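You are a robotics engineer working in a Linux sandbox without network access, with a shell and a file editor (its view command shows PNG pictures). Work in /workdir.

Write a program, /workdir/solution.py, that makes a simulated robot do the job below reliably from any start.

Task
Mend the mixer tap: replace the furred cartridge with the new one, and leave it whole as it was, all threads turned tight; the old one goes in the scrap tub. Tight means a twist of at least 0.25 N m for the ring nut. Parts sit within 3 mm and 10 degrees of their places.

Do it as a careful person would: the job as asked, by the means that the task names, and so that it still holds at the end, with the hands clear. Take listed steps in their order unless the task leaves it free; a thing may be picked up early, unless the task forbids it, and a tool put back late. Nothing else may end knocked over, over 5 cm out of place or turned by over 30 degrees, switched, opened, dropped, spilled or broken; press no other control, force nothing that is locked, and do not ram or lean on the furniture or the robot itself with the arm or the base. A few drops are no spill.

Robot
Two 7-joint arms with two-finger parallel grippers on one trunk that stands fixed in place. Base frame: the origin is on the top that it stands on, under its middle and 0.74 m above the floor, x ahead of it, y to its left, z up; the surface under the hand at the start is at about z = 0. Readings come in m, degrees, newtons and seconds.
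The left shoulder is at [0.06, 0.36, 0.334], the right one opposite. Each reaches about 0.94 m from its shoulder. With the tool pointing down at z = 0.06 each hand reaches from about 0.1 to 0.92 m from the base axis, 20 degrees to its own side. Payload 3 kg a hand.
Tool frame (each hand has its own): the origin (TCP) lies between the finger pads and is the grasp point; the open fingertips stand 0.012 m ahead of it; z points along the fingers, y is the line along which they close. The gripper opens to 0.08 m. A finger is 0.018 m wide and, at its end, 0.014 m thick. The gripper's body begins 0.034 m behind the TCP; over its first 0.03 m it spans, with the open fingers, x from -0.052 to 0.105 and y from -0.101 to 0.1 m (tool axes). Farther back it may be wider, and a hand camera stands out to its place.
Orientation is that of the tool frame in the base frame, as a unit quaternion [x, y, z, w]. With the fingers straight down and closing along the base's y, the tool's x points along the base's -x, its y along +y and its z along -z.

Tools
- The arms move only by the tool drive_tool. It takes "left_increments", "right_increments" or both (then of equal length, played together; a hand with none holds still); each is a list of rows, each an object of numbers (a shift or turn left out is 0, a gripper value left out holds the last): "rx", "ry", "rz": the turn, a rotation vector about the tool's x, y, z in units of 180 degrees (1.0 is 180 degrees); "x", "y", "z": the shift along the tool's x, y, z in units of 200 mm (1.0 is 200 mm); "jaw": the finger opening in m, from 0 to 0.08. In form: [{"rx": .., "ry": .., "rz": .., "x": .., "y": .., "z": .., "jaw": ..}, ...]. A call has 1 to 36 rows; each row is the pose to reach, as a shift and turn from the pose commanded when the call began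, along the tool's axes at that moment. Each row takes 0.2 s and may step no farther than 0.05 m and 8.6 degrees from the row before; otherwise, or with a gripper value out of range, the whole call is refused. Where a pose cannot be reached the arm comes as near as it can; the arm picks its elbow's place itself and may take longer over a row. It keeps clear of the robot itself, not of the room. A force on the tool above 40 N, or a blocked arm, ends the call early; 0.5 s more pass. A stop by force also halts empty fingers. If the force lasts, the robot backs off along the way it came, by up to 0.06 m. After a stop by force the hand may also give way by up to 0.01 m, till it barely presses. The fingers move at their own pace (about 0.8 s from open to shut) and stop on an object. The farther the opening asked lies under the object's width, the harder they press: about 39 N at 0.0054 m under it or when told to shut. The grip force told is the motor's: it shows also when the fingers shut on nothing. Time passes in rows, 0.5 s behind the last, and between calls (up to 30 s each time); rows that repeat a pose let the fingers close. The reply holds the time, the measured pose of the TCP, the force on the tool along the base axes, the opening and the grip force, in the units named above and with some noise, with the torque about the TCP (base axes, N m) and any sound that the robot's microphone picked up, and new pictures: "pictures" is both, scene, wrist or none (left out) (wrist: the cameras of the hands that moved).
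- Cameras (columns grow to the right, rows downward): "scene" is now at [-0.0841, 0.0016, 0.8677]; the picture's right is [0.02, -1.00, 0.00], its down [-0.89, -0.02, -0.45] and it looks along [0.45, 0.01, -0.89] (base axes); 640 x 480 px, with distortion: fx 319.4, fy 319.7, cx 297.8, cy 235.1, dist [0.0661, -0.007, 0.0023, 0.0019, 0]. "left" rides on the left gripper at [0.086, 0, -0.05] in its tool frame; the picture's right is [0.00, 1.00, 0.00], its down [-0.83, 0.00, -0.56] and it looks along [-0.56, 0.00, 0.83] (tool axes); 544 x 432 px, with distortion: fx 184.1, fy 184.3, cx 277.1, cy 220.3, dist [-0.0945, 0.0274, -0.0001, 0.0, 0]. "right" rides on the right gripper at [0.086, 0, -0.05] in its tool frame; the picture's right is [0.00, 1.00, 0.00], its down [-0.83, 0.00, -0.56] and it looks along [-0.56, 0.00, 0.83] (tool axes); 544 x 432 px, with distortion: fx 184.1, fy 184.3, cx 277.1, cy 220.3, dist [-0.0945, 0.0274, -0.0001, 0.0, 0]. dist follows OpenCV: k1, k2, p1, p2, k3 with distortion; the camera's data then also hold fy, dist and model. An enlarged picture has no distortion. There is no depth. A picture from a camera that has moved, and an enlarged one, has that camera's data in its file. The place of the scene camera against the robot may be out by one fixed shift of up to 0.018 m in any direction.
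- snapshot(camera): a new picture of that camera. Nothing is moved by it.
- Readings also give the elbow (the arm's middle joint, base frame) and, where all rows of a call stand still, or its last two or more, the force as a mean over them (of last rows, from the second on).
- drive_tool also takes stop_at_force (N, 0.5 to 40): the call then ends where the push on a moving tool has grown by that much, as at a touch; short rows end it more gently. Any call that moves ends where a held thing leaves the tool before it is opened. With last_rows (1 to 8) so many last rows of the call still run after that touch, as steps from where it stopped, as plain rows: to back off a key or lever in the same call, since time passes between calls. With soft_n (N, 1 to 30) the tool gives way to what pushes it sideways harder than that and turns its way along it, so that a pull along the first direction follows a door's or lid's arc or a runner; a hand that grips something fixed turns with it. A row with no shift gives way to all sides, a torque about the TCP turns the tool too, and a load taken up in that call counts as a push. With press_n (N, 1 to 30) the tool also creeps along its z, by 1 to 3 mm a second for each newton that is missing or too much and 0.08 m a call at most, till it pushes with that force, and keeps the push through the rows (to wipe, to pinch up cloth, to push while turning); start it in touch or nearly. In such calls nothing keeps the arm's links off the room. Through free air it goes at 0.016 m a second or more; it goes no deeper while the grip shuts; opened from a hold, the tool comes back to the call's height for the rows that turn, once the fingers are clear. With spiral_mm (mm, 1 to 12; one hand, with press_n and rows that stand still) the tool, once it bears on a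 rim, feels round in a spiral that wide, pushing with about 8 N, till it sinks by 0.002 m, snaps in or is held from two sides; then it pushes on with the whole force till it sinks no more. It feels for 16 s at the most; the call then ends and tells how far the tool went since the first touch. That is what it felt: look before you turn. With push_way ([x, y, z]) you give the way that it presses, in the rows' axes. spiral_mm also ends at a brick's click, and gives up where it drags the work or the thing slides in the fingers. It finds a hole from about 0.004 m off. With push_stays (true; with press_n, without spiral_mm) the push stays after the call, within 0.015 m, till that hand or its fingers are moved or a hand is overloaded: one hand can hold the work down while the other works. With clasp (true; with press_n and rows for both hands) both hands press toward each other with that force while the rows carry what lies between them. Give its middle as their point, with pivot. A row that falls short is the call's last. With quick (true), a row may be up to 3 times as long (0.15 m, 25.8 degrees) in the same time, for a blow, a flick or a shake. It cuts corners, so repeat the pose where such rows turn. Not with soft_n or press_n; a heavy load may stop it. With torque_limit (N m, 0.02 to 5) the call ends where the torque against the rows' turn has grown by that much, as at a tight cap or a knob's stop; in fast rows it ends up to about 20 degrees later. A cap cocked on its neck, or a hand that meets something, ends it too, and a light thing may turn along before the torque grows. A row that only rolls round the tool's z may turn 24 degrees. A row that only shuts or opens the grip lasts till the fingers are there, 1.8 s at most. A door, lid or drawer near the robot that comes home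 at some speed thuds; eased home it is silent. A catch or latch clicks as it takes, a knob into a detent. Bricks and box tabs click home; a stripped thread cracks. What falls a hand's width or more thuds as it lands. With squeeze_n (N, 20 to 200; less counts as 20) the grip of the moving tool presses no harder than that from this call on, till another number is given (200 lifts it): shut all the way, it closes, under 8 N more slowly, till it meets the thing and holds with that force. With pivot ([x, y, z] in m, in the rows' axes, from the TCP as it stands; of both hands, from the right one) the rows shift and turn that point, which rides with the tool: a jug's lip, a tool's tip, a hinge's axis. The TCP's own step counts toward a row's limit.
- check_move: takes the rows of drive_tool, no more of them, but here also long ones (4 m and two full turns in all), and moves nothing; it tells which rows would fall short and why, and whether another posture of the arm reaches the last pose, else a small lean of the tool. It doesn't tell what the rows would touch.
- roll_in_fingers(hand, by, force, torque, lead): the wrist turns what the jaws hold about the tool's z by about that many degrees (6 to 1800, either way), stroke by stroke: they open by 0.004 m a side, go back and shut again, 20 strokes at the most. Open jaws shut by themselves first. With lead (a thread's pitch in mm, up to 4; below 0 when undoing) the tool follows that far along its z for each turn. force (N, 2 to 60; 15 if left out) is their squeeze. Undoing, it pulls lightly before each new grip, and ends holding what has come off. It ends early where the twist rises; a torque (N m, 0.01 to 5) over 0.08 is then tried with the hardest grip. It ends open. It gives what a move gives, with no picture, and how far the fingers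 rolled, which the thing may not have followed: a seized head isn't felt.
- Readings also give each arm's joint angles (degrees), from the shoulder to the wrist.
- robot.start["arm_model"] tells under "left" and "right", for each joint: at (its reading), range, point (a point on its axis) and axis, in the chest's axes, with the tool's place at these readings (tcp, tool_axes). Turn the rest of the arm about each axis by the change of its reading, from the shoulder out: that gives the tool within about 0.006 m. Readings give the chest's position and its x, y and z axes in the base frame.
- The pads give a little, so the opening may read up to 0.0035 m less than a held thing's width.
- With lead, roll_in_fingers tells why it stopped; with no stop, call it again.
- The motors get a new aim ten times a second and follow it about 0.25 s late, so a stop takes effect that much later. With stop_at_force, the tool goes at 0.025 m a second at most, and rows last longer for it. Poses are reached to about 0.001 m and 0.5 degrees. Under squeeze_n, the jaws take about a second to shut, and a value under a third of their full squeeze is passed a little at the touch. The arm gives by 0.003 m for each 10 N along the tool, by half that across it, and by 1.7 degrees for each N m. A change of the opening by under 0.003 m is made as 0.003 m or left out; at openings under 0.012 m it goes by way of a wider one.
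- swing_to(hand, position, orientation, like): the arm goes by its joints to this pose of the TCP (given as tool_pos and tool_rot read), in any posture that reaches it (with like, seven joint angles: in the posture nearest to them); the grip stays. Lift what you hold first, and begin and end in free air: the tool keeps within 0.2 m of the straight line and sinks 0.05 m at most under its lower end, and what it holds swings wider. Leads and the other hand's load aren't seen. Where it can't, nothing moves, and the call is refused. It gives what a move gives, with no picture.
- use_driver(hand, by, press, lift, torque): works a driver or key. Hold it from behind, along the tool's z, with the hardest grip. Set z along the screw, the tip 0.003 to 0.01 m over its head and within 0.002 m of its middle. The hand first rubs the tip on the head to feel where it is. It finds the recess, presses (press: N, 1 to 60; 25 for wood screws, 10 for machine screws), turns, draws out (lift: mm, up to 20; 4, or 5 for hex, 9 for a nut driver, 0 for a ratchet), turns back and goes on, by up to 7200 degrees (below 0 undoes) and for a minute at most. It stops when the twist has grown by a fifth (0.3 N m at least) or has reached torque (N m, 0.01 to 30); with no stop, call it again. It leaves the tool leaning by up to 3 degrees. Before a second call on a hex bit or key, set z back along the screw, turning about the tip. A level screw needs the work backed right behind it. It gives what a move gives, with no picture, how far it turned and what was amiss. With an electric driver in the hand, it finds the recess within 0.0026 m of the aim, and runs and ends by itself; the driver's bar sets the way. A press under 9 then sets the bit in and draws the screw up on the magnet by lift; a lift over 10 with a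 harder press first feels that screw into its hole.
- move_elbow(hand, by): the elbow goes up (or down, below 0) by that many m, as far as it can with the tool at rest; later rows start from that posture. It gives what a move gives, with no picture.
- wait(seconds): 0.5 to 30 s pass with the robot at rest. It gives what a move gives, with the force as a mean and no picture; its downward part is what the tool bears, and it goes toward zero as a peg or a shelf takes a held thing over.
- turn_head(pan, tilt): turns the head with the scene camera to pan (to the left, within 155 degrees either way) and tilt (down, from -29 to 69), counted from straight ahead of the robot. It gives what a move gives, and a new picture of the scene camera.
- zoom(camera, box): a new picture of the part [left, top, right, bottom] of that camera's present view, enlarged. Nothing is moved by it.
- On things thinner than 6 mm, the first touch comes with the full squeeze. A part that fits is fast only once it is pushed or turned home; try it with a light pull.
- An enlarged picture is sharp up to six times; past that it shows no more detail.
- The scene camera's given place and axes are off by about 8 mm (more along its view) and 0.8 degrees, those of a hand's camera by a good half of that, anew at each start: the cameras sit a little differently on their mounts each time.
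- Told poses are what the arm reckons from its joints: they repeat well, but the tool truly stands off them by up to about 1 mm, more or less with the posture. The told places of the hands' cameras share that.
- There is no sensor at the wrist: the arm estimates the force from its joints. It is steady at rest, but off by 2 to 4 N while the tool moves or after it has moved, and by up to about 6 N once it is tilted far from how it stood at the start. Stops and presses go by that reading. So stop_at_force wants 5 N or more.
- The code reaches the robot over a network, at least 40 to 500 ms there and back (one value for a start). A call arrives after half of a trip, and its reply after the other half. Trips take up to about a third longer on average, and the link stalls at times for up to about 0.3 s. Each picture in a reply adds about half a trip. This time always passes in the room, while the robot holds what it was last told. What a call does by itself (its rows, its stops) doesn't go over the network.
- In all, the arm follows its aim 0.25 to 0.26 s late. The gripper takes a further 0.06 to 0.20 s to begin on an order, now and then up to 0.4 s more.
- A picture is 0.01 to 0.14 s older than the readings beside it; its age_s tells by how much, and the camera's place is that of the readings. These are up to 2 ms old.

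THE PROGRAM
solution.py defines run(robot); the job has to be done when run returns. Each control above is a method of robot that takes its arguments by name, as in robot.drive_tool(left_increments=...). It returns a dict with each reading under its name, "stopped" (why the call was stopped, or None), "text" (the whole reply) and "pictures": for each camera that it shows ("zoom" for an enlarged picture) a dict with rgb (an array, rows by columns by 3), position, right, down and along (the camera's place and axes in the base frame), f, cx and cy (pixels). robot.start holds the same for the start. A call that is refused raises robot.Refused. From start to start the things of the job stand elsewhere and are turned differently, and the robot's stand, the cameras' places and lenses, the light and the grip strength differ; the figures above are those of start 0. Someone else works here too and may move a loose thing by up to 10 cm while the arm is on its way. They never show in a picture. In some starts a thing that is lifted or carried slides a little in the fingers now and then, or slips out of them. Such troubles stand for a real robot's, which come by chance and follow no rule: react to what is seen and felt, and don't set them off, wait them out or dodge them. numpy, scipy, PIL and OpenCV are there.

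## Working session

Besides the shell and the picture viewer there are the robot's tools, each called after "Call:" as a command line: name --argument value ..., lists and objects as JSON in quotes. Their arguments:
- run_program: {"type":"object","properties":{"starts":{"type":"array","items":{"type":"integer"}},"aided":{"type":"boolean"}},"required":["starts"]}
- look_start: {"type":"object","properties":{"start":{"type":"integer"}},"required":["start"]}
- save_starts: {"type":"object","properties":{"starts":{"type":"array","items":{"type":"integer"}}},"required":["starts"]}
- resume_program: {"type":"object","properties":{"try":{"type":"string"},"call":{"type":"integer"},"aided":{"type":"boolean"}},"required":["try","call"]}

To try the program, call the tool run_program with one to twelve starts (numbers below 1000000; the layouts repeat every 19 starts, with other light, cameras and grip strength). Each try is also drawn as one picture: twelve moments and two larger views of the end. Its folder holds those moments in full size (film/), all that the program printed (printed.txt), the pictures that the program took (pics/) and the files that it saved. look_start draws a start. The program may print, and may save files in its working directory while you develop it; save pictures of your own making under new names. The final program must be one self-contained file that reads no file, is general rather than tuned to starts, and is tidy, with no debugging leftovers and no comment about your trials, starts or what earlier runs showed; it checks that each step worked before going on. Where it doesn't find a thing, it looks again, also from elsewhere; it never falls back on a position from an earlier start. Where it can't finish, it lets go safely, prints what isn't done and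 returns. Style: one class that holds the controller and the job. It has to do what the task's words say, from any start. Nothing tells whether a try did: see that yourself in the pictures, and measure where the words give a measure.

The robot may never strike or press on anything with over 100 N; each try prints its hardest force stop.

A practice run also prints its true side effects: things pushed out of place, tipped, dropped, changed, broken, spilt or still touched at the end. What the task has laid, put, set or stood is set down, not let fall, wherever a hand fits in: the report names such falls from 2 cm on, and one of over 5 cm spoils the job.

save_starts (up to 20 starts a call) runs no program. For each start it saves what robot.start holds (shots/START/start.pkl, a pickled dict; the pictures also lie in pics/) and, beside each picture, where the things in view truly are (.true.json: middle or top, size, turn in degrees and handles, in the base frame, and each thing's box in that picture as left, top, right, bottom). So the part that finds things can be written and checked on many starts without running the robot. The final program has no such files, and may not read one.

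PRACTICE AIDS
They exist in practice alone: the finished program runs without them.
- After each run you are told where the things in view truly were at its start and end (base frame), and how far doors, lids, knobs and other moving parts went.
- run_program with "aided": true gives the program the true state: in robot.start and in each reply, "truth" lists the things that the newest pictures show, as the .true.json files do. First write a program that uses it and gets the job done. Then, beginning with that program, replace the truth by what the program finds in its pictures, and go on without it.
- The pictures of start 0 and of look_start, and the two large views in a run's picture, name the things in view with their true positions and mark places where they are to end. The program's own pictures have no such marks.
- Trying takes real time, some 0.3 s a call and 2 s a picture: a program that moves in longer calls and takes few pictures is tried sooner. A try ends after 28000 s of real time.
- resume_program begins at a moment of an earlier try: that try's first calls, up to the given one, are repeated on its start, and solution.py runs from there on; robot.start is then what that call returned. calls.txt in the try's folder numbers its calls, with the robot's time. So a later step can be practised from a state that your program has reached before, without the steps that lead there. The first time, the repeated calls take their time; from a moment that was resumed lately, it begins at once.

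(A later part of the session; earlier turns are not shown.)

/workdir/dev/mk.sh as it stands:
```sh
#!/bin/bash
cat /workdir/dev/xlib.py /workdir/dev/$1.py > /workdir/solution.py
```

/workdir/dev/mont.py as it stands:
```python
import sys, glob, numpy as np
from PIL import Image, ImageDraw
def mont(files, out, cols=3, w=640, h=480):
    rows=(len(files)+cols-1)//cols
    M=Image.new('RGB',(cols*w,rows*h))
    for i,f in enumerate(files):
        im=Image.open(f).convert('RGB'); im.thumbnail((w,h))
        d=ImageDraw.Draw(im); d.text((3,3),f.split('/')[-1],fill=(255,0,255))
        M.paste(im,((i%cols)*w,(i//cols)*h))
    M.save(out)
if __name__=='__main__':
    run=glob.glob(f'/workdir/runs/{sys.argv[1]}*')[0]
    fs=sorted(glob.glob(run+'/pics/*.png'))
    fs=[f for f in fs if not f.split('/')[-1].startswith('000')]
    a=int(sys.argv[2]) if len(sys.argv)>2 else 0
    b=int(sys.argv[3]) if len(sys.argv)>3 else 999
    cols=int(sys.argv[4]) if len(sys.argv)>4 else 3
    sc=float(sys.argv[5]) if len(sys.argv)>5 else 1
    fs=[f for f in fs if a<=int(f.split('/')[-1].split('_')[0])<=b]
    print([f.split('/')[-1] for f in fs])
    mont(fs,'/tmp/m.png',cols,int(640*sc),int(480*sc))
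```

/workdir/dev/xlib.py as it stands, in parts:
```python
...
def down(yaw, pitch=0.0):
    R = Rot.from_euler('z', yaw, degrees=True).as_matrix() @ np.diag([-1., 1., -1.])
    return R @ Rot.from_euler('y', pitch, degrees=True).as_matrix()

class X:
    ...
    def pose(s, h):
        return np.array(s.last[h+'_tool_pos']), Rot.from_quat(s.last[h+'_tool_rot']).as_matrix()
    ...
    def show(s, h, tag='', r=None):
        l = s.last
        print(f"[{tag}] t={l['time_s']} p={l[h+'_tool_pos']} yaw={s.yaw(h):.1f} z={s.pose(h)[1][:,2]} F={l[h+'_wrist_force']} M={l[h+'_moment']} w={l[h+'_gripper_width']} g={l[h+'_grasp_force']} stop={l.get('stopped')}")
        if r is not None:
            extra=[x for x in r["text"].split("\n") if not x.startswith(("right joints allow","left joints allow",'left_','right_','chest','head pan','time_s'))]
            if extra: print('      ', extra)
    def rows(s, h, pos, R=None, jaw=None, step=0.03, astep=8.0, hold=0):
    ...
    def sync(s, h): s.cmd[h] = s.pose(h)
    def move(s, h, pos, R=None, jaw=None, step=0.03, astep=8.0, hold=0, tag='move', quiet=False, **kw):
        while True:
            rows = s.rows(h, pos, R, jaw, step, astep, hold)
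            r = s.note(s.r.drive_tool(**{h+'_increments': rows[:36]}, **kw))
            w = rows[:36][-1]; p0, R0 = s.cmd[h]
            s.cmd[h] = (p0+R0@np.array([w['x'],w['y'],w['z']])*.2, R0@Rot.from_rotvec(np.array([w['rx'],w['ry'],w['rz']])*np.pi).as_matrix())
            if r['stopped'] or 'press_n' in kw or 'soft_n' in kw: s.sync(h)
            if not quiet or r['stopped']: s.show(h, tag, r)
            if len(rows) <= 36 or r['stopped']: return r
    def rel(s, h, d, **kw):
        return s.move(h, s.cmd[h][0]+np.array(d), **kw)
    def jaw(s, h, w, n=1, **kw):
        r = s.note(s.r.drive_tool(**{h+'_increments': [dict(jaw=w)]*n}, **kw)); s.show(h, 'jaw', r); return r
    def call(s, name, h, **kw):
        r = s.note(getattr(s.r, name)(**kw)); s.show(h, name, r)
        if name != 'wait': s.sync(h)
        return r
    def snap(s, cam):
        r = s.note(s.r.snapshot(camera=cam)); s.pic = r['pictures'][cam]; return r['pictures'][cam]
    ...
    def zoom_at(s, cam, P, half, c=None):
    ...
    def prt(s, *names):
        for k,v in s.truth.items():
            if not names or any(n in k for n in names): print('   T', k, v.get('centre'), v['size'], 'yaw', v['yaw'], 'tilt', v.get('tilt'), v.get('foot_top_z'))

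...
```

Call:
run_program --starts '[0]' --aided true

```text
start 0: the program ran to its end; ended at 44 s after 29 calls; force stops 0; side effects: mx adapter is still touched; picture: runs/006_start0/film.png
truly, at the start (base frame, m): new cartridge middle [0.297, 0.049, 0.04], turned -61.0 degrees; dome cover middle [0.305, 0.2, 0.135], turned -90.0 degrees; mixer handle middle [0.268, 0.2, 0.174], turned -90.0 degrees; scrap tub top [0.294, -0.166, 0.004], turned -54.0 degrees; leaflet middle [0.561, 0.079, 0.133], turned -74.0 degrees
truly, at the end (base frame, m): new cartridge middle [0.297, 0.049, 0.04], turned -61.0 degrees; hot stop ring middle [0.305, 0.2, 0.158], turned -90.0 degrees; stem adapter middle [0.305, 0.2, 0.207], turned -90.0 degrees; ring nut middle [0.305, 0.2, 0.134], turned -90.0 degrees; dome cover middle [0.305, 0.2, 0.135], turned -90.0 degrees; mixer handle middle [0.364, -0.31, 0.018], turned -90.0 degrees; furred cartridge middle [0.303, 0.2, 0.134], turned -90.0 degrees; scrap tub top [0.294, -0.166, 0.004], turned -54.0 degrees; leaflet middle [0.561, 0.079, 0.133], turned -74.0 degrees; scrap tub middle [0.294, -0.166, 0.02], turned -54.0 degrees
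=None
[jaw] t=9.4 p=[0.3044, 0.1998, 0.1757] yaw=-0.0 z=[-0.002  0.    -1.   ] F=[2.2, -0.7, 1.1] M=[0.09, 0.19, -0.01] w=0.0458 g=39.3 stop=None
[move] t=11.2 p=[0.3049, 0.1998, 0.2] yaw=-0.1 z=[-0.002  0.    -1.   ] F=[-0.6, 0.0, -2.2] M=[0.06, -0.03, -0.09] w=0.046 g=38.9 stop=None
       ['heard: pop']
[move] t=20.8 p=[0.4004, -0.3102, 0.0203] yaw=-0.1 z=[ 0.002 -0.    -1.   ] F=[0.0, 0.5, 0.7] M=[0.02, -0.13, -0.17] w=0.046 g=39.1 stop=stopped in row 7 (right hand): the force on the tool changed by as much as was asked; the commanded pose now lies on the row's line, as far along as the tool got
       ["stopped in row 7 (right hand): the force on the tool changed by as much as was asked; the commanded pose now lies on the row's line, as far along as the tool got"]
[jaw] t=22.1 p=[0.4003, -0.3102, 0.0203] yaw=-0.1 z=[ 0.002 -0.    -1.   ] F=[0.2, 0.2, 0.8] M=[0.09, -0.05, -0.19] w=0.08 g=0.0 stop=None
   T mixer handle [0.364, -0.31, 0.018] [0.046, 0.119, 0.036] yaw -90.0 tilt 0 [0.0, 0.036]
[move] t=30.6 p=[0.3043, 0.1999, 0.2102] yaw=-0.0 z=[ 0.  0. -1.] F=[0.8, -0.2, 0.4] M=[0.12, -0.04, -0.03] w=0.08 g=0.0 stop=None
[move] t=32.6 p=[0.3035, 0.2, 0.1797] yaw=-0.0 z=[ 0.  0. -1.] F=[0.8, -0.5, 1.4] M=[0.15, 0.15, -0.06] w=0.03 g=0.1 stop=None
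[jaw] t=34.5 p=[0.3037, 0.1998, 0.179] yaw=-0.0 z=[ 0.    -0.002 -1.   ] F=[0.6, -1.1, 1.3] M=[0.04, 0.16, -0.07] w=0.0146 g=39.1 stop=None
[move] t=36.2 p=[0.3037, 0.1997, 0.179] yaw=-0.0 z=[ 0.  0. -1.] F=[1.1, 0.1, -3.2] M=[0.08, 0.16, -0.06] w=0.0146 g=39.0 stop=None
[move] t=37.6 p=[0.3034, 0.1995, 0.1795] yaw=-0.0 z=[ 0.    -0.002 -1.   ] F=[1.1, -0.5, -7.5] M=[0.17, 0.13, -0.07] w=0.0146 g=39.1 stop=None
[move] t=39.1 p=[0.3032, 0.1996, 0.1832] yaw=-0.0 z=[ 0.  0. -1.] F=[0.5, -0.5, -6.1] M=[0.21, 0.02, -0.26] w=0.0146 g=39.0 stop=None
[move] t=40.5 p=[0.3039, 0.1996, 0.1855] yaw=-0.0 z=[ 0.  0. -1.] F=[0.7, -0.2, -7.2] M=[0.05, 0.0, -0.19] w=0.0146 g=38.8 stop=None
[move] t=42.1 p=[0.304, 0.1999, 0.1897] yaw=-0.0 z=[ 0.  0. -1.] F=[1.3, -1.1, -0.4] M=[0.24, -0.04, -0.05] w=0.0146 g=38.9 stop=None
[move] t=43.0 p=[0.3044, 0.1998, 0.2149] yaw=-0.1 z=[-0.    -0.002 -1.   ] F=[1.0, -1.0, -0.5] M=[0.14, 0.09, -0.16] w=0.0146 g=39.0 stop=None
   T hot stop ring [0.305, 0.2, 0.158] [0.025, 0.024, 0.01] yaw -90.0 tilt 0 [0.153, 0.163]
   T stem adapter [0.305, 0.2, 0.207] [0.015, 0.015, 0.016] yaw -90.0 tilt 0 [0.199, 0.215]
   T ring nut [0.305, 0.2, 0.134] [0.049, 0.049, 0.014] yaw -90.0 tilt 0 [0.127, 0.141]
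```

```bash
cd /workdir; cat runs/006*/printed.txt | head -12; python3 dev/mont.py 006 0 999 4
```

```text
[move] t=7.5 p=[0.3042, 0.1999, 0.1755] yaw=-0.0 z=[-0.002  0.    -1.   ] F=[2.1, -0.7, 1.0] M=[0.09, 0.17, -0.02] w=0.08 g=0.0 stop=None
[jaw] t=9.4 p=[0.3044, 0.1998, 0.1757] yaw=-0.0 z=[-0.002  0.    -1.   ] F=[2.2, -0.7, 1.1] M=[0.09, 0.19, -0.01] w=0.0458 g=39.3 stop=None
[move] t=11.2 p=[0.3049, 0.1998, 0.2] yaw=-0.1 z=[-0.002  0.    -1.   ] F=[-0.6, 0.0, -2.2] M=[0.06, -0.03, -0.09] w=0.046 g=38.9 stop=None
       ['heard: pop']
[move] t=20.8 p=[0.4004, -0.3102, 0.0203] yaw=-0.1 z=[ 0.002 -0.    -1.   ] F=[0.0, 0.5, 0.7] M=[0.02, -0.13, -0.17] w=0.046 g=39.1 stop=stopped in row 7 (right hand): the force on the tool changed by as much as was asked; the commanded pose now lies on the row's line, as far along as the tool got
       ["stopped in row 7 (right hand): the force on the tool changed by as much as was asked; the commanded pose now lies on the row's line, as far along as the tool got"]
[jaw] t=22.1 p=[0.4003, -0.3102, 0.0203] yaw=-0.1 z=[ 0.002 -0.    -1.   ] F=[0.2, 0.2, 0.8] M=[0.09, -0.05, -0.19] w=0.08 g=0.0 stop=None
   T mixer handle [0.364, -0.31, 0.018] [0.046, 0.119, 0.036] yaw -90.0 tilt 0 [0.0, 0.036]
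[move] t=30.6 p=[0.3043, 0.1999, 0.2102] yaw=-0.0 z=[ 0.  0. -1.] F=[0.8, -0.2, 0.4] M=[0.12, -0.04, -0.03] w=0.08 g=0.0 stop=None
[move] t=32.6 p=[0.3035, 0.2, 0.1797] yaw=-0.0 z=[ 0.  0. -1.] F=[0.8, -0.5, 1.4] M=[0.15, 0.15, -0.06] w=0.03 g=0.1 stop=None
[jaw] t=34.5 p=[0.3037, 0.1998, 0.179] yaw=-0.0 z=[ 0.    -0.002 -1.   ] F=[0.6, -1.1, 1.3] M=[0.04, 0.16, -0.07] w=0.0146 g=39.1 stop=None
[move] t=36.2 p=[0.3037, 0.1997, 0.179] yaw=-0.0 z=[ 0.  0. -1.] F=[1.1, 0.1, -3.2] M=[0.08, 0.16, -0.06] w=0.0146 g=39.0 stop=None
['016_right.png', '021_right.png', '022_zoom.png', '024_zoom.png', '026_zoom.png', '035_right.png', '036_zoom.png']
```

View /tmp/m.png

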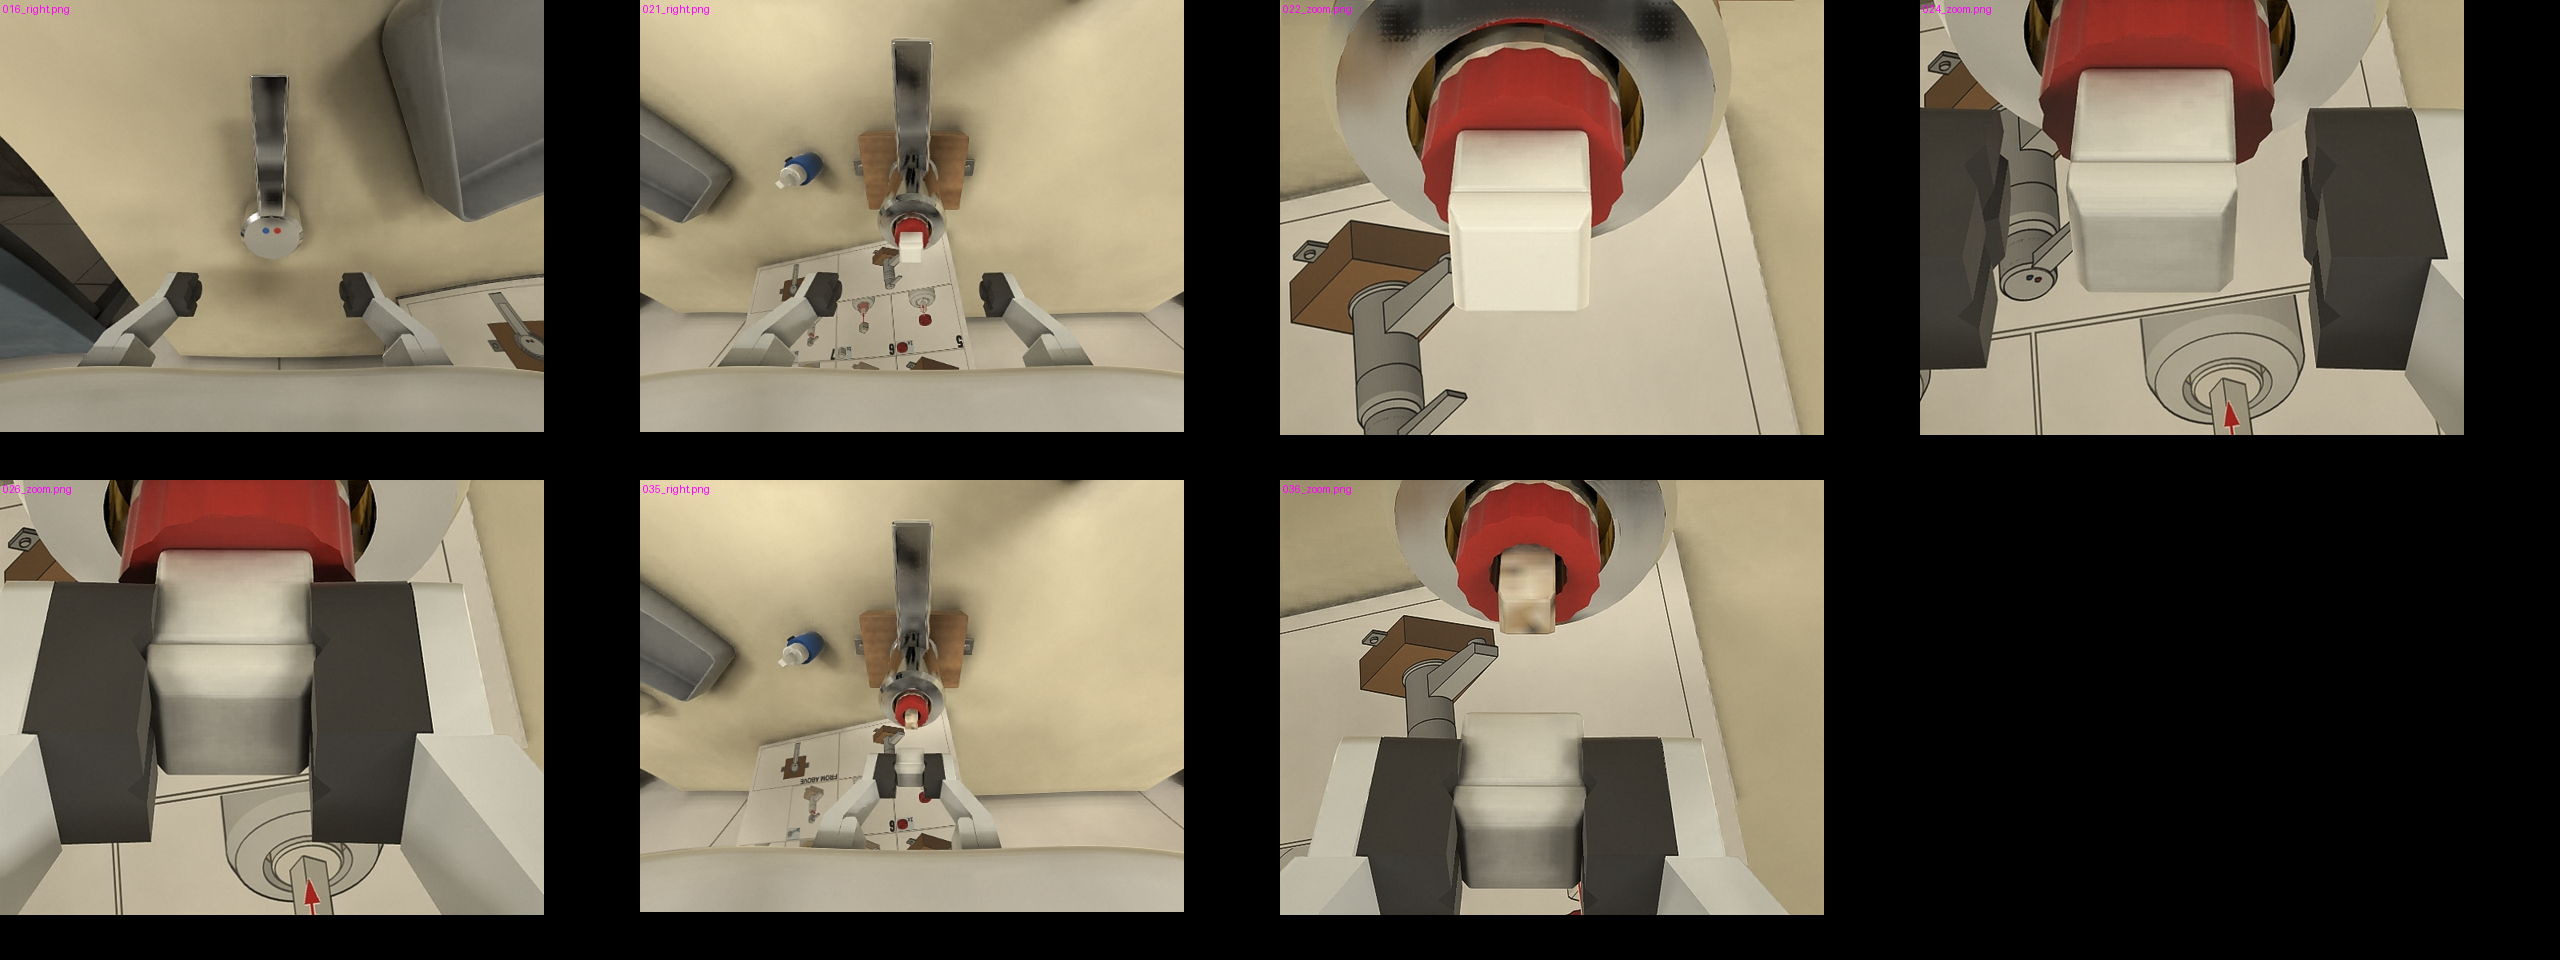

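```bash
cd /workdir; python3 - <<'EOF'
s=open('dev/xlib.py').read()
s=s.replace("""            if r['stopped'] or 'press_n' in kw or 'soft_n' in kw: s.sync(h)
""","""            if 'press_n' in kw or 'soft_n' in kw: s.sync(h)
            elif r['stopped']:
                p1, R1 = s.cmd[h]; u = p1-p0; L = np.linalg.norm(u)
                if L > 1e-4:
                    a = np.clip((s.pose(h)[0]-p0)@u/L**2, -1, 1)
                    s.cmd[h] = (p0+a*u, R0@Rot.from_rotvec(a*Rot.from_matrix(R0.T@R1).as_rotvec()).as_matrix())
                else: s.sync(h)
""")
s=s.replace("""stop={l.get('stopped')}""","").replace("""            if extra: print('      ', extra)""","""            if extra: print('      ', [e.replace("; the commanded pose now lies on the row's line, as far along as the tool got",'').replace('the force on the tool changed by as much as was asked','force') for e in extra])""")
s+='''
def put(x, h, P, z, yaw=0, jaw=.08, top=.24):
    p = x.cmd[h][0]
    x.move(h, [p[0],p[1],max(top,p[2])], quiet=True)
    x.move(h, [P[0],P[1],top], down(yaw), quiet=True)
    x.move(h, [P[0],P[1],z+.008], quiet=True)
    x.move(h, [P[0],P[1],z-.005], step=.002, stop_at_force=5, tag='put')
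    x.jaw(h, jaw)
    x.move(h, [P[0],P[1],z+.05], quiet=True)
def goto(x, h, P, yaw=0, top=.24, **kw):
    p = x.cmd[h][0]
    x.move(h, [p[0],p[1],max(top,p[2])], quiet=True)
    x.move(h, [P[0],P[1],max(top,P[2])], down(yaw), quiet=True, **kw)
    x.move(h, P)
'''
open('dev/xlib.py','w').write(s)
EOF
cat > dev/e5.py <<'EOF'
def run(robot):
    x = X(robot); h='right'
    x.cmd[h]=(x.cmd[h][0], down(0))
    T = np.array([.305,.2,0])
    put(x,h,[.45,-.22],.016,jaw=.04)
    x.zoom_at(h,[.45,-.22,.008],.02)
    goto(x,h,T+[0,0,.21])
    x.move(h, T+[0,0,.166], jaw=.04)
    x.jaw(h, 0.0, n=3)
    x.zoom_at(h, T+[0,0,.16], 0.02)
    for i in range(4): x.rel(h, [0,0,.002], step=.001, hold=2)
    x.move(h, T+[0,0,.215])
    x.zoom_at(h, T+[0,0,.185], 0.035); x.prt('adapter','ring')
    put(x,h,[.45,-.14],.013,jaw=.05)
    x.zoom_at(h,[.45,-.14,.008],.02)
    goto(x,h,T+[0,0,.21], jaw=.08)
    x.zoom_at(h, T+[0,0,.15], 0.035)
    x.move(h, T+[0,0,.143], jaw=.08)
    x.jaw(h, 0.0, n=3)
    x.snap(h)
    for i in range(4): x.rel(h, [0,0,.002], step=.001, hold=2)
    x.snap(h); x.prt('dome')
EOF
dev/mk.sh e5
```

```text
(no output)
```

Call:
resume_program --try "006_start0" --call 29 --aided true

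```text
start 0: the program ran to its end; ended at 98 s after 38 calls; force stops 0; side effects: mx dome is still touched; picture: runs/007_start0/film.png
truly, at the start (base frame, m): new cartridge middle [0.297, 0.049, 0.04], turned -61.0 degrees; dome cover middle [0.305, 0.2, 0.135], turned -90.0 degrees; mixer handle middle [0.268, 0.2, 0.174], turned -90.0 degrees; scrap tub top [0.294, -0.166, 0.004], turned -54.0 degrees; leaflet middle [0.561, 0.079, 0.133], turned -74.0 degrees
truly, at the end (base frame, m): new cartridge middle [0.297, 0.049, 0.04], turned -61.0 degrees; hot stop ring middle [0.45, -0.14, 0.005], turned -90.0 degrees; stem adapter middle [0.451, -0.22, 0.008], turned -90.0 degrees; ring nut middle [0.305, 0.2, 0.134], turned -90.0 degrees; dome cover middle [0.305, 0.2, 0.143], turned -90.0 degrees; mixer handle middle [0.364, -0.31, 0.018], turned -90.0 degrees; furred cartridge middle [0.303, 0.2, 0.134], turned -90.0 degrees; scrap tub top [0.294, -0.166, 0.004], turned -54.0 degrees; leaflet middle [0.561, 0.079, 0.133], turned -74.0 degrees; scrap tub middle [0.294, -0.166, 0.02], turned -54.0 degrees
2] yaw=-0.0 z=[ 0.  0. -1.] F=[2.1, -1.2, 0.3] M=[0.24, 0.14, -0.02] w=0.0396 g=0.1 
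[move] t=62.4 p=[0.3049, 0.1994, 0.166] yaw=-0.0 z=[ 0.  0. -1.] F=[0.4, -0.2, -0.2] M=[0.08, 0.05, 0.0] w=0.0396 g=0.1 
[jaw] t=64.0 p=[0.305, 0.1993, 0.166] yaw=-0.0 z=[ 0.  0. -1.] F=[0.5, -0.2, -0.4] M=[0.08, 0.07, -0.02] w=0.024 g=39.6 
[move] t=65.7 p=[0.305, 0.1995, 0.168] yaw=-0.0 z=[ 0.  0. -1.] F=[0.8, -0.8, -1.3] M=[0.17, 0.13, -0.14] w=0.024 g=39.0 
[move] t=67.2 p=[0.3048, 0.1995, 0.1705] yaw=-0.0 z=[ 0.  0. -1.] F=[-0.1, -0.8, -1.8] M=[0.2, 0.07, -0.14] w=0.024 g=39.5 
[move] t=68.6 p=[0.3046, 0.1994, 0.1717] yaw=-0.0 z=[ 0.  0. -1.] F=[-0.3, -0.5, -1.6] M=[0.15, 0.05, -0.21] w=0.024 g=38.5 
[move] t=70.1 p=[0.3049, 0.1993, 0.1743] yaw=-0.0 z=[ 0.  0. -1.] F=[0.0, -0.6, -0.9] M=[0.08, 0.03, -0.18] w=0.024 g=39.4 
[move] t=71.1 p=[0.3055, 0.1993, 0.2153] yaw=-0.1 z=[-0.    -0.002 -1.   ] F=[1.7, 0.5, -0.5] M=[0.09, 0.12, -0.12] w=0.024 g=38.6 
   T hot stop ring [0.305, 0.2, 0.207] [0.025, 0.024, 0.01] yaw -90.0 tilt 0 [0.202, 0.212]
   T stem adapter [0.451, -0.22, 0.008] [0.015, 0.015, 0.016] yaw -90.0 tilt 0 [0.0, 0.016]
   T ring nut [0.305, 0.2, 0.134] [0.049, 0.049, 0.014] yaw -90.0 tilt 0 [0.127, 0.141]
[put] t=79.7 p=[0.4503, -0.1403, 0.0131] yaw=-0.1 z=[ 0.002 -0.    -1.   ] F=[1.4, -0.7, 0.1] M=[0.28, 0.13, 0.0] w=0.024 g=38.5 
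       ['stopped in row 7 (right hand): force']
[jaw] t=80.8 p=[0.4503, -0.1403, 0.0131] yaw=-0.1 z=[ 0.002 -0.    -1.   ] F=[1.5, -0.8, -0.1] M=[0.28, 0.15, -0.01] w=0.05 g=0.0 
[move] t=88.2 p=[0.3048, 0.2001, 0.2104] yaw=-0.0 z=[ 0.  0. -1.] F=[-0.1, -0.2, 0.9] M=[0.15, -0.07, -0.03] w=0.08 g=0.0 
[move] t=89.7 p=[0.3049, 0.1995, 0.1427] yaw=-0.0 z=[ 0.  0. -1.] F=[0.6, -1.2, 0.2] M=[0.13, 0.13, 0.05] w=0.08 g=0.0 
[jaw] t=91.3 p=[0.3049, 0.1998, 0.143] yaw=-0.0 z=[ 0.  0. -1.] F=[0.8, -1.1, 0.0] M=[0.2, 0.12, 0.05] w=0.0548 g=39.3 
[move] t=93.0 p=[0.3049, 0.1998, 0.143] yaw=-0.0 z=[ 0.  0. -1.] F=[0.8, -0.2, -6.2] M=[0.21, 0.07, 0.05] w=0.0548 g=38.8 
[move] t=94.5 p=[0.3049, 0.1998, 0.143] yaw=-0.0 z=[ 0.  0. -1.] F=[1.7, 1.3, -11.1] M=[0.24, 0.09, 0.05] w=0.0548 g=39.4 
[move] t=95.9 p=[0.3048, 0.1999, 0.1493] yaw=-0.0 z=[ 0.  0. -1.] F=[1.1, -0.4, -0.1] M=[0.13, 0.14, -0.01] w=0.0548 g=39.4 
       ['heard: pop']
[move] t=97.4 p=[0.3052, 0.2, 0.1509] yaw=-0.0 z=[ 0.  0. -1.] F=[0.7, -0.4, -1.3] M=[0.14, 0.03, 0.0] w=0.0548 g=38.9 
   T dome cover [0.305, 0.2, 0.143] [0.056, 0.056, 0.034] yaw -90.0 tilt 0 [0.126, 0.16]
```

```bash
cd /workdir; cat runs/007*/printed.txt | head -16; python3 dev/mont.py 007 37 999 4 0.8
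```

```text
[put] t=52.3 p=[0.4511, -0.2204, 0.0161] yaw=-0.1 z=[ 0.002 -0.    -1.   ] F=[1.2, 0.7, 1.4] M=[0.07, 0.08, -0.13] w=0.0146 g=39.5 
       ['stopped in row 7 (right hand): force']
[jaw] t=53.5 p=[0.4499, -0.2202, 0.0159] yaw=-0.1 z=[ 0.002 -0.    -1.   ] F=[0.9, 0.3, 0.3] M=[0.15, 0.1, -0.13] w=0.0396 g=0.1 
[move] t=61.2 p=[0.3051, 0.1999, 0.2102] yaw=-0.0 z=[ 0.  0. -1.] F=[2.1, -1.2, 0.3] M=[0.24, 0.14, -0.02] w=0.0396 g=0.1 
[move] t=62.4 p=[0.3049, 0.1994, 0.166] yaw=-0.0 z=[ 0.  0. -1.] F=[0.4, -0.2, -0.2] M=[0.08, 0.05, 0.0] w=0.0396 g=0.1 
[jaw] t=64.0 p=[0.305, 0.1993, 0.166] yaw=-0.0 z=[ 0.  0. -1.] F=[0.5, -0.2, -0.4] M=[0.08, 0.07, -0.02] w=0.024 g=39.6 
[move] t=65.7 p=[0.305, 0.1995, 0.168] yaw=-0.0 z=[ 0.  0. -1.] F=[0.8, -0.8, -1.3] M=[0.17, 0.13, -0.14] w=0.024 g=39.0 
[move] t=67.2 p=[0.3048, 0.1995, 0.1705] yaw=-0.0 z=[ 0.  0. -1.] F=[-0.1, -0.8, -1.8] M=[0.2, 0.07, -0.14] w=0.024 g=39.5 
[move] t=68.6 p=[0.3046, 0.1994, 0.1717] yaw=-0.0 z=[ 0.  0. -1.] F=[-0.3, -0.5, -1.6] M=[0.15, 0.05, -0.21] w=0.024 g=38.5 
[move] t=70.1 p=[0.3049, 0.1993, 0.1743] yaw=-0.0 z=[ 0.  0. -1.] F=[0.0, -0.6, -0.9] M=[0.08, 0.03, -0.18] w=0.024 g=39.4 
[move] t=71.1 p=[0.3055, 0.1993, 0.2153] yaw=-0.1 z=[-0.    -0.002 -1.   ] F=[1.7, 0.5, -0.5] M=[0.09, 0.12, -0.12] w=0.024 g=38.6 
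   T hot stop ring [0.305, 0.2, 0.207] [0.025, 0.024, 0.01] yaw -90.0 tilt 0 [0.202, 0.212]
   T stem adapter [0.451, -0.22, 0.008] [0.015, 0.015, 0.016] yaw -90.0 tilt 0 [0.0, 0.016]
   T ring nut [0.305, 0.2, 0.134] [0.049, 0.049, 0.014] yaw -90.0 tilt 0 [0.127, 0.141]
[put] t=79.7 p=[0.4503, -0.1403, 0.0131] yaw=-0.1 z=[ 0.002 -0.    -1.   ] F=[1.4, -0.7, 0.1] M=[0.28, 0.13, 0.0] w=0.024 g=38.5 
       ['stopped in row 7 (right hand): force']
['037_zoom.png', '046_zoom.png', '053_zoom.png', '061_zoom.png', '069_zoom.png', '074_zoom.png', '078_right.png', '084_right.png']
```

View /tmp/m.png

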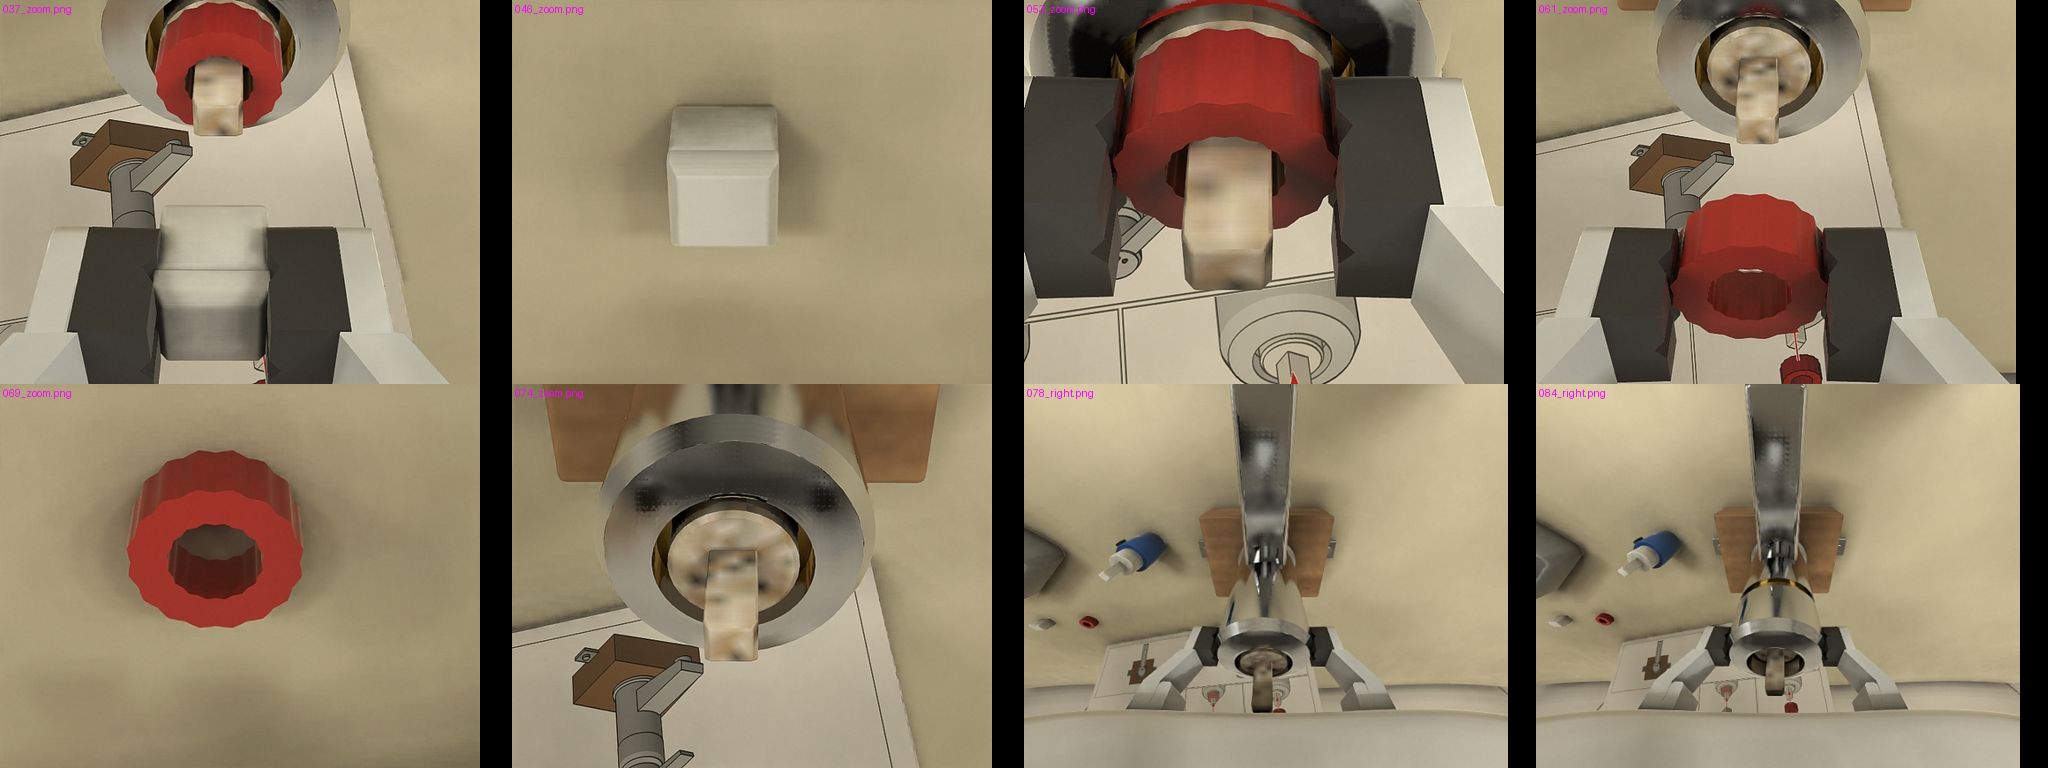

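```bash
cd /workdir; cat > dev/e6.py <<'EOF'
def run(robot):
    x = X(robot); h='right'
    x.cmd[h]=(x.cmd[h][0], down(0))
    T = np.array([.305,.2,0])
    x.move(h, T+[0,0,.215], step=.01)
    x.zoom_at(h, T+[0,0,.185], 0.05)
    put(x,h,[.22,0.0],.025,jaw=.08)
    x.zoom_at(h,[.22,0,.02],.04)
    goto(x,h,T+[0,0,.21], jaw=.08)
    x.zoom_at(h, T+[0,0,.14], 0.035)
    x.move(h, T+[0,0,.142], jaw=.07)
    x.zoom_at(h, T+[0,0,.135], 0.035)
    x.jaw(h, 0.0, n=3)
    x.snap(h); x.prt('nut')
    for a in (3,6,9,12,16,20,30,40,60,90):
        x.move(h, None, down(a), astep=3, hold=2)
    x.zoom_at(h, T+[0,0,.135], 0.035); x.prt('nut','furred')
    x.call('roll_in_fingers', h, hand=h, by=-360, force=30, lead=-1.5)
    x.zoom_at(h, T+[0,0,.135], 0.035); x.prt('nut','furred')
EOF
dev/mk.sh e6
```

```text
(no output)
```

Call:
resume_program --try "007_start0" --call 67 --aided true

```text
start 0: the program ran to its end; ended at 161 s after 30 calls; force stops 0; side effects: none; picture: runs/008_start0/film.png
truly, at the start (base frame, m): new cartridge middle [0.297, 0.049, 0.04], turned -61.0 degrees; dome cover middle [0.305, 0.2, 0.135], turned -90.0 degrees; mixer handle middle [0.268, 0.2, 0.174], turned -90.0 degrees; scrap tub top [0.294, -0.166, 0.004], turned -54.0 degrees; leaflet middle [0.561, 0.079, 0.133], turned -74.0 degrees
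truly, at the end (base frame, m): new cartridge middle [0.297, 0.049, 0.04], turned -61.0 degrees; hot stop ring middle [0.45, -0.14, 0.005], turned -90.0 degrees; stem adapter middle [0.451, -0.22, 0.008], turned -90.0 degrees; ring nut middle [0.305, 0.2, 0.136], turned -1.0 degrees; dome cover middle [0.22, 0.0, 0.017], turned -90.0 degrees; mixer handle middle [0.364, -0.31, 0.018], turned -90.0 degrees; furred cartridge middle [0.303, 0.2, 0.135], turned -90.0 degrees; scrap tub top [0.294, -0.166, 0.004], turned -54.0 degrees; leaflet middle [0.561, 0.079, 0.133], turned -74.0 degrees; scrap tub middle [0.294, -0.166, 0.02], turned -54.0 degrees
2199, -0.0005, 0.025] yaw=-0.1 z=[ 0.  0. -1.] F=[0.1, -0.6, 1.2] M=[0.01, -0.05, -0.03] w=0.08 g=0.1 
[move] t=114.3 p=[0.3046, 0.1997, 0.21] yaw=-0.0 z=[ 0.  0. -1.] F=[0.6, 0.1, 1.4] M=[0.12, -0.06, -0.2] w=0.08 g=0.1 
[move] t=115.8 p=[0.3044, 0.1992, 0.1417] yaw=-0.0 z=[ 0.  0. -1.] F=[-0.7, -0.3, 1.6] M=[0.04, 0.02, -0.17] w=0.07 g=0.1 
[jaw] t=117.7 p=[0.3048, 0.1996, 0.1421] yaw=-0.0 z=[ 0.     0.002 -1.   ] F=[-0.7, 0.5, 2.4] M=[-0.48, 0.0, -0.15] w=0.0484 g=38.9 
   T ring nut [0.305, 0.2, 0.134] [0.049, 0.049, 0.014] yaw -90.0 tilt 0 [0.127, 0.141]
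[move] t=119.1 p=[0.3048, 0.1996, 0.1421] yaw=2.7 z=[-0.     0.002 -1.   ] F=[-1.9, -2.0, 3.9] M=[-0.29, -0.15, -0.21] w=0.0484 g=39.4 
[move] t=120.4 p=[0.3049, 0.1996, 0.1421] yaw=5.8 z=[-0.0001  0.002  -1.    ] F=[-0.8, 1.0, 3.6] M=[-0.46, -0.24, -0.15] w=0.0484 g=38.4 
[move] t=121.7 p=[0.3049, 0.1996, 0.142] yaw=8.8 z=[-0.0002  0.002  -1.    ] F=[-0.3, -0.9, 1.9] M=[0.31, -0.07, 0.07] w=0.0484 g=38.5 
[move] t=122.9 p=[0.3048, 0.1997, 0.142] yaw=11.9 z=[-0.0002  0.002  -1.    ] F=[1.3, -0.8, 1.3] M=[0.31, 0.08, -0.08] w=0.0484 g=38.7 
[move] t=124.3 p=[0.3048, 0.1997, 0.1421] yaw=15.9 z=[ 0.0017  0.0023 -1.    ] F=[1.2, -1.2, 0.5] M=[0.43, 0.19, -0.02] w=0.0484 g=38.9 
[move] t=125.8 p=[0.3048, 0.1997, 0.1421] yaw=20.0 z=[-0.0003  0.002  -1.    ] F=[0.9, -3.0, 3.1] M=[-0.09, 0.07, -0.04] w=0.0484 g=39.2 
[move] t=127.7 p=[0.3048, 0.1997, 0.1421] yaw=29.7 z=[-0.0005  0.0019 -1.    ] F=[2.3, 1.4, 1.1] M=[0.14, -0.12, 0.03] w=0.0484 g=38.9 
[move] t=129.5 p=[0.3047, 0.1997, 0.1421] yaw=40.1 z=[-0.0014  0.0038 -1.    ] F=[1.2, 0.5, -0.4] M=[-0.25, -0.28, -0.01] w=0.0484 g=39.2 
[move] t=132.0 p=[0.3046, 0.1997, 0.1422] yaw=59.7 z=[-0.002   0.0035 -1.    ] F=[0.2, -1.1, 0.2] M=[0.17, 0.06, -0.07] w=0.0484 g=38.5 
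[move] t=135.0 p=[0.3045, 0.1998, 0.1422] yaw=89.8 z=[-0.0028  0.0028 -1.    ] F=[-0.9, -1.3, -0.1] M=[0.05, 0.17, -0.07] w=0.0484 g=39.1 
   T furred cartridge [0.303, 0.2, 0.135] [0.035, 0.037, 0.079] yaw -90.0 tilt 0 [0.095, 0.174]
   T ring nut [0.305, 0.2, 0.135] [0.049, 0.049, 0.014] yaw -1.0 tilt 0 [0.127, 0.142]
[roll_in_fingers] t=160.4 p=[0.3042, 0.1998, 0.1436] yaw=-89.8 z=[-0.0014 -0.0014 -1.    ] F=[0.0, -0.3, 0.3] M=[0.15, 0.04, -0.11] w=0.0736 g=0.1 
       ['fingers rolled: -360.0', 'strokes: 3']
   T furred cartridge [0.303, 0.2, 0.135] [0.035, 0.037, 0.079] yaw -90.0 tilt 0 [0.095, 0.174]
   T ring nut [0.305, 0.2, 0.136] [0.049, 0.049, 0.014] yaw -1.0 tilt 0 [0.129, 0.143]
```

```bash
cd /workdir; tail -3 runs/007*/calls.txt; cat runs/008*/printed.txt | head -10; python3 dev/mont.py 008 85 999 4 0.8
```

```text
65 95.9 s drive_tool
66 97.4 s drive_tool
67 97.5 s snapshot
[move] t=99.7 p=[0.3049, 0.1993, 0.2155] yaw=-0.1 z=[ 0.  0. -1.] F=[0.1, 0.4, -1.1] M=[0.06, -0.04, -0.18] w=0.0548 g=38.8 
[put] t=107.0 p=[0.2199, -0.0006, 0.025] yaw=-0.1 z=[ 0.002 -0.    -1.   ] F=[0.7, -0.5, 1.7] M=[0.01, -0.05, -0.02] w=0.0548 g=39.4 
       ['stopped in row 6 (right hand): force']
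[jaw] t=108.0 p=[0.2199, -0.0005, 0.025] yaw=-0.1 z=[ 0.  0. -1.] F=[0.1, -0.6, 1.2] M=[0.01, -0.05, -0.03] w=0.08 g=0.1 
[move] t=114.3 p=[0.3046, 0.1997, 0.21] yaw=-0.0 z=[ 0.  0. -1.] F=[0.6, 0.1, 1.4] M=[0.12, -0.06, -0.2] w=0.08 g=0.1 
[move] t=115.8 p=[0.3044, 0.1992, 0.1417] yaw=-0.0 z=[ 0.  0. -1.] F=[-0.7, -0.3, 1.6] M=[0.04, 0.02, -0.17] w=0.07 g=0.1 
[jaw] t=117.7 p=[0.3048, 0.1996, 0.1421] yaw=-0.0 z=[ 0.     0.002 -1.   ] F=[-0.7, 0.5, 2.4] M=[-0.48, 0.0, -0.15] w=0.0484 g=38.9 
   T ring nut [0.305, 0.2, 0.134] [0.049, 0.049, 0.014] yaw -90.0 tilt 0 [0.127, 0.141]
[move] t=119.1 p=[0.3048, 0.1996, 0.1421] yaw=2.7 z=[-0.     0.002 -1.   ] F=[-1.9, -2.0, 3.9] M=[-0.29, -0.15, -0.21] w=0.0484 g=39.4 
[move] t=120.4 p=[0.3049, 0.1996, 0.1421] yaw=5.8 z=[-0.0001  0.002  -1.    ] F=[-0.8, 1.0, 3.6] M=[-0.46, -0.24, -0.15] w=0.0484 g=38.4 
['085_right.png', '088_zoom.png', '096_zoom.png', '101_zoom.png', '103_zoom.png', '106_right.png', '119_zoom.png', '122_zoom.png']
```

View /tmp/m.png

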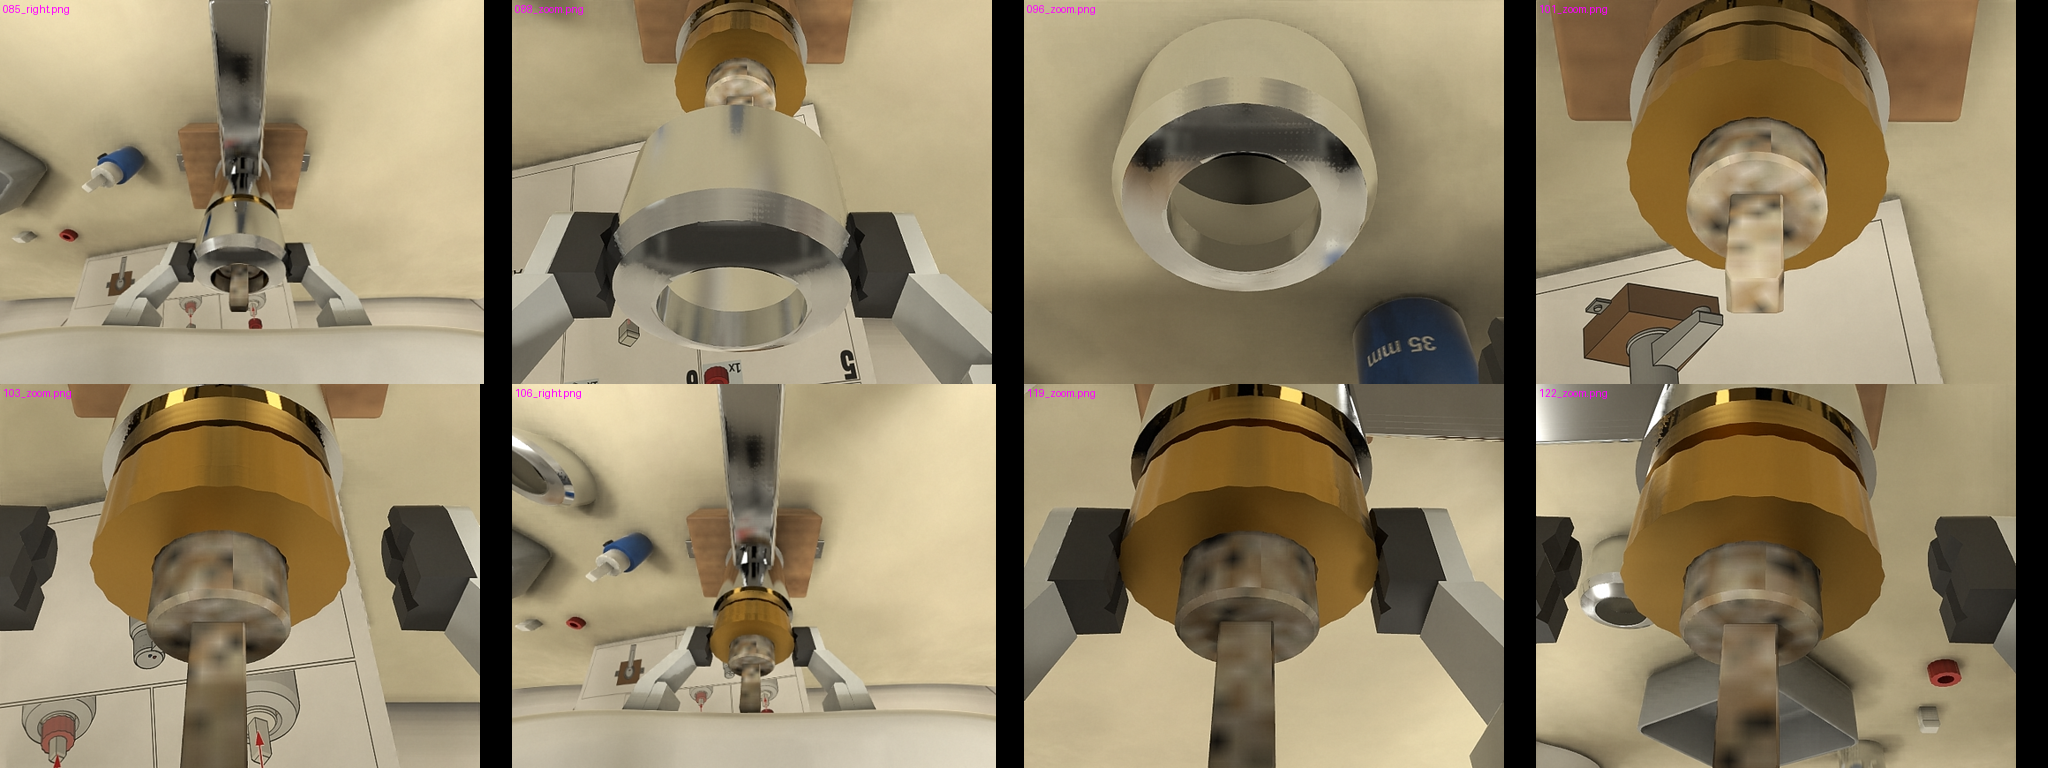

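```bash
cd /workdir; cat > dev/e7.py <<'EOF'
def run(robot):
    x = X(robot); h='right'
    T = np.array([.305,.2,0])
    x.cmd[h]=(x.cmd[h][0], down(-90))
    for i in range(8):
        r=x.call('roll_in_fingers', h, hand=h, by=-360, force=30, lead=-1.5)
        x.snap(h); x.prt('nut')
        if r['right_gripper_width']<.055: break
    x.zoom_at(h, T+[0,0,.135], 0.035)
EOF
dev/mk.sh e7; tail -2 runs/008*/calls.txt
```

```text
96 160.4 s roll_in_fingers
97 160.5 s zoom
```

Call:
resume_program --try "008_start0" --call 97 --aided true

```text
start 0: the program ran to its end; ended at 230 s after 5 calls; force stops 0; side effects: mx nut is still touched; picture: runs/009_start0/film.png
truly, at the start (base frame, m): new cartridge middle [0.297, 0.049, 0.04], turned -61.0 degrees; dome cover middle [0.305, 0.2, 0.135], turned -90.0 degrees; mixer handle middle [0.268, 0.2, 0.174], turned -90.0 degrees; scrap tub top [0.294, -0.166, 0.004], turned -54.0 degrees; leaflet middle [0.561, 0.079, 0.133], turned -74.0 degrees
truly, at the end (base frame, m): new cartridge middle [0.297, 0.049, 0.04], turned -61.0 degrees; hot stop ring middle [0.45, -0.14, 0.005], turned -90.0 degrees; stem adapter middle [0.451, -0.22, 0.008], turned -90.0 degrees; ring nut middle [0.305, 0.199, 0.143], turned -1.0 degrees; dome cover middle [0.22, 0.0, 0.017], turned -90.0 degrees; mixer handle middle [0.364, -0.31, 0.018], turned -90.0 degrees; furred cartridge middle [0.303, 0.2, 0.135], turned -90.0 degrees; scrap tub top [0.294, -0.166, 0.004], turned -54.0 degrees; leaflet middle [0.561, 0.079, 0.133], turned -74.0 degrees; scrap tub middle [0.294, -0.166, 0.02], turned -54.0 degrees
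[roll_in_fingers] t=195.9 p=[0.3044, 0.2002, 0.1448] yaw=-89.8 z=[-0.      0.0028 -1.    ] F=[1.4, -0.1, 0.0] M=[0.15, 0.11, -0.14] w=0.0736 g=0.0 
       ['fingers rolled: -360.0', 'strokes: 3']
   T ring nut [0.305, 0.2, 0.138] [0.049, 0.049, 0.014] yaw -1.0 tilt 0 [0.13, 0.145]
[roll_in_fingers] t=229.5 p=[0.3043, 0.1994, 0.1503] yaw=-89.8 z=[-0.      0.0028 -1.    ] F=[2.1, -0.5, -1.7] M=[0.07, 0.28, -0.11] w=0.0486 g=26.9 
       ['fingers rolled: -360.0', 'strokes: 3', 'stopped: it has come off its thread and is still held']
   T ring nut [0.305, 0.199, 0.144] [0.049, 0.049, 0.014] yaw -1.0 tilt 0 [0.136, 0.151]
```

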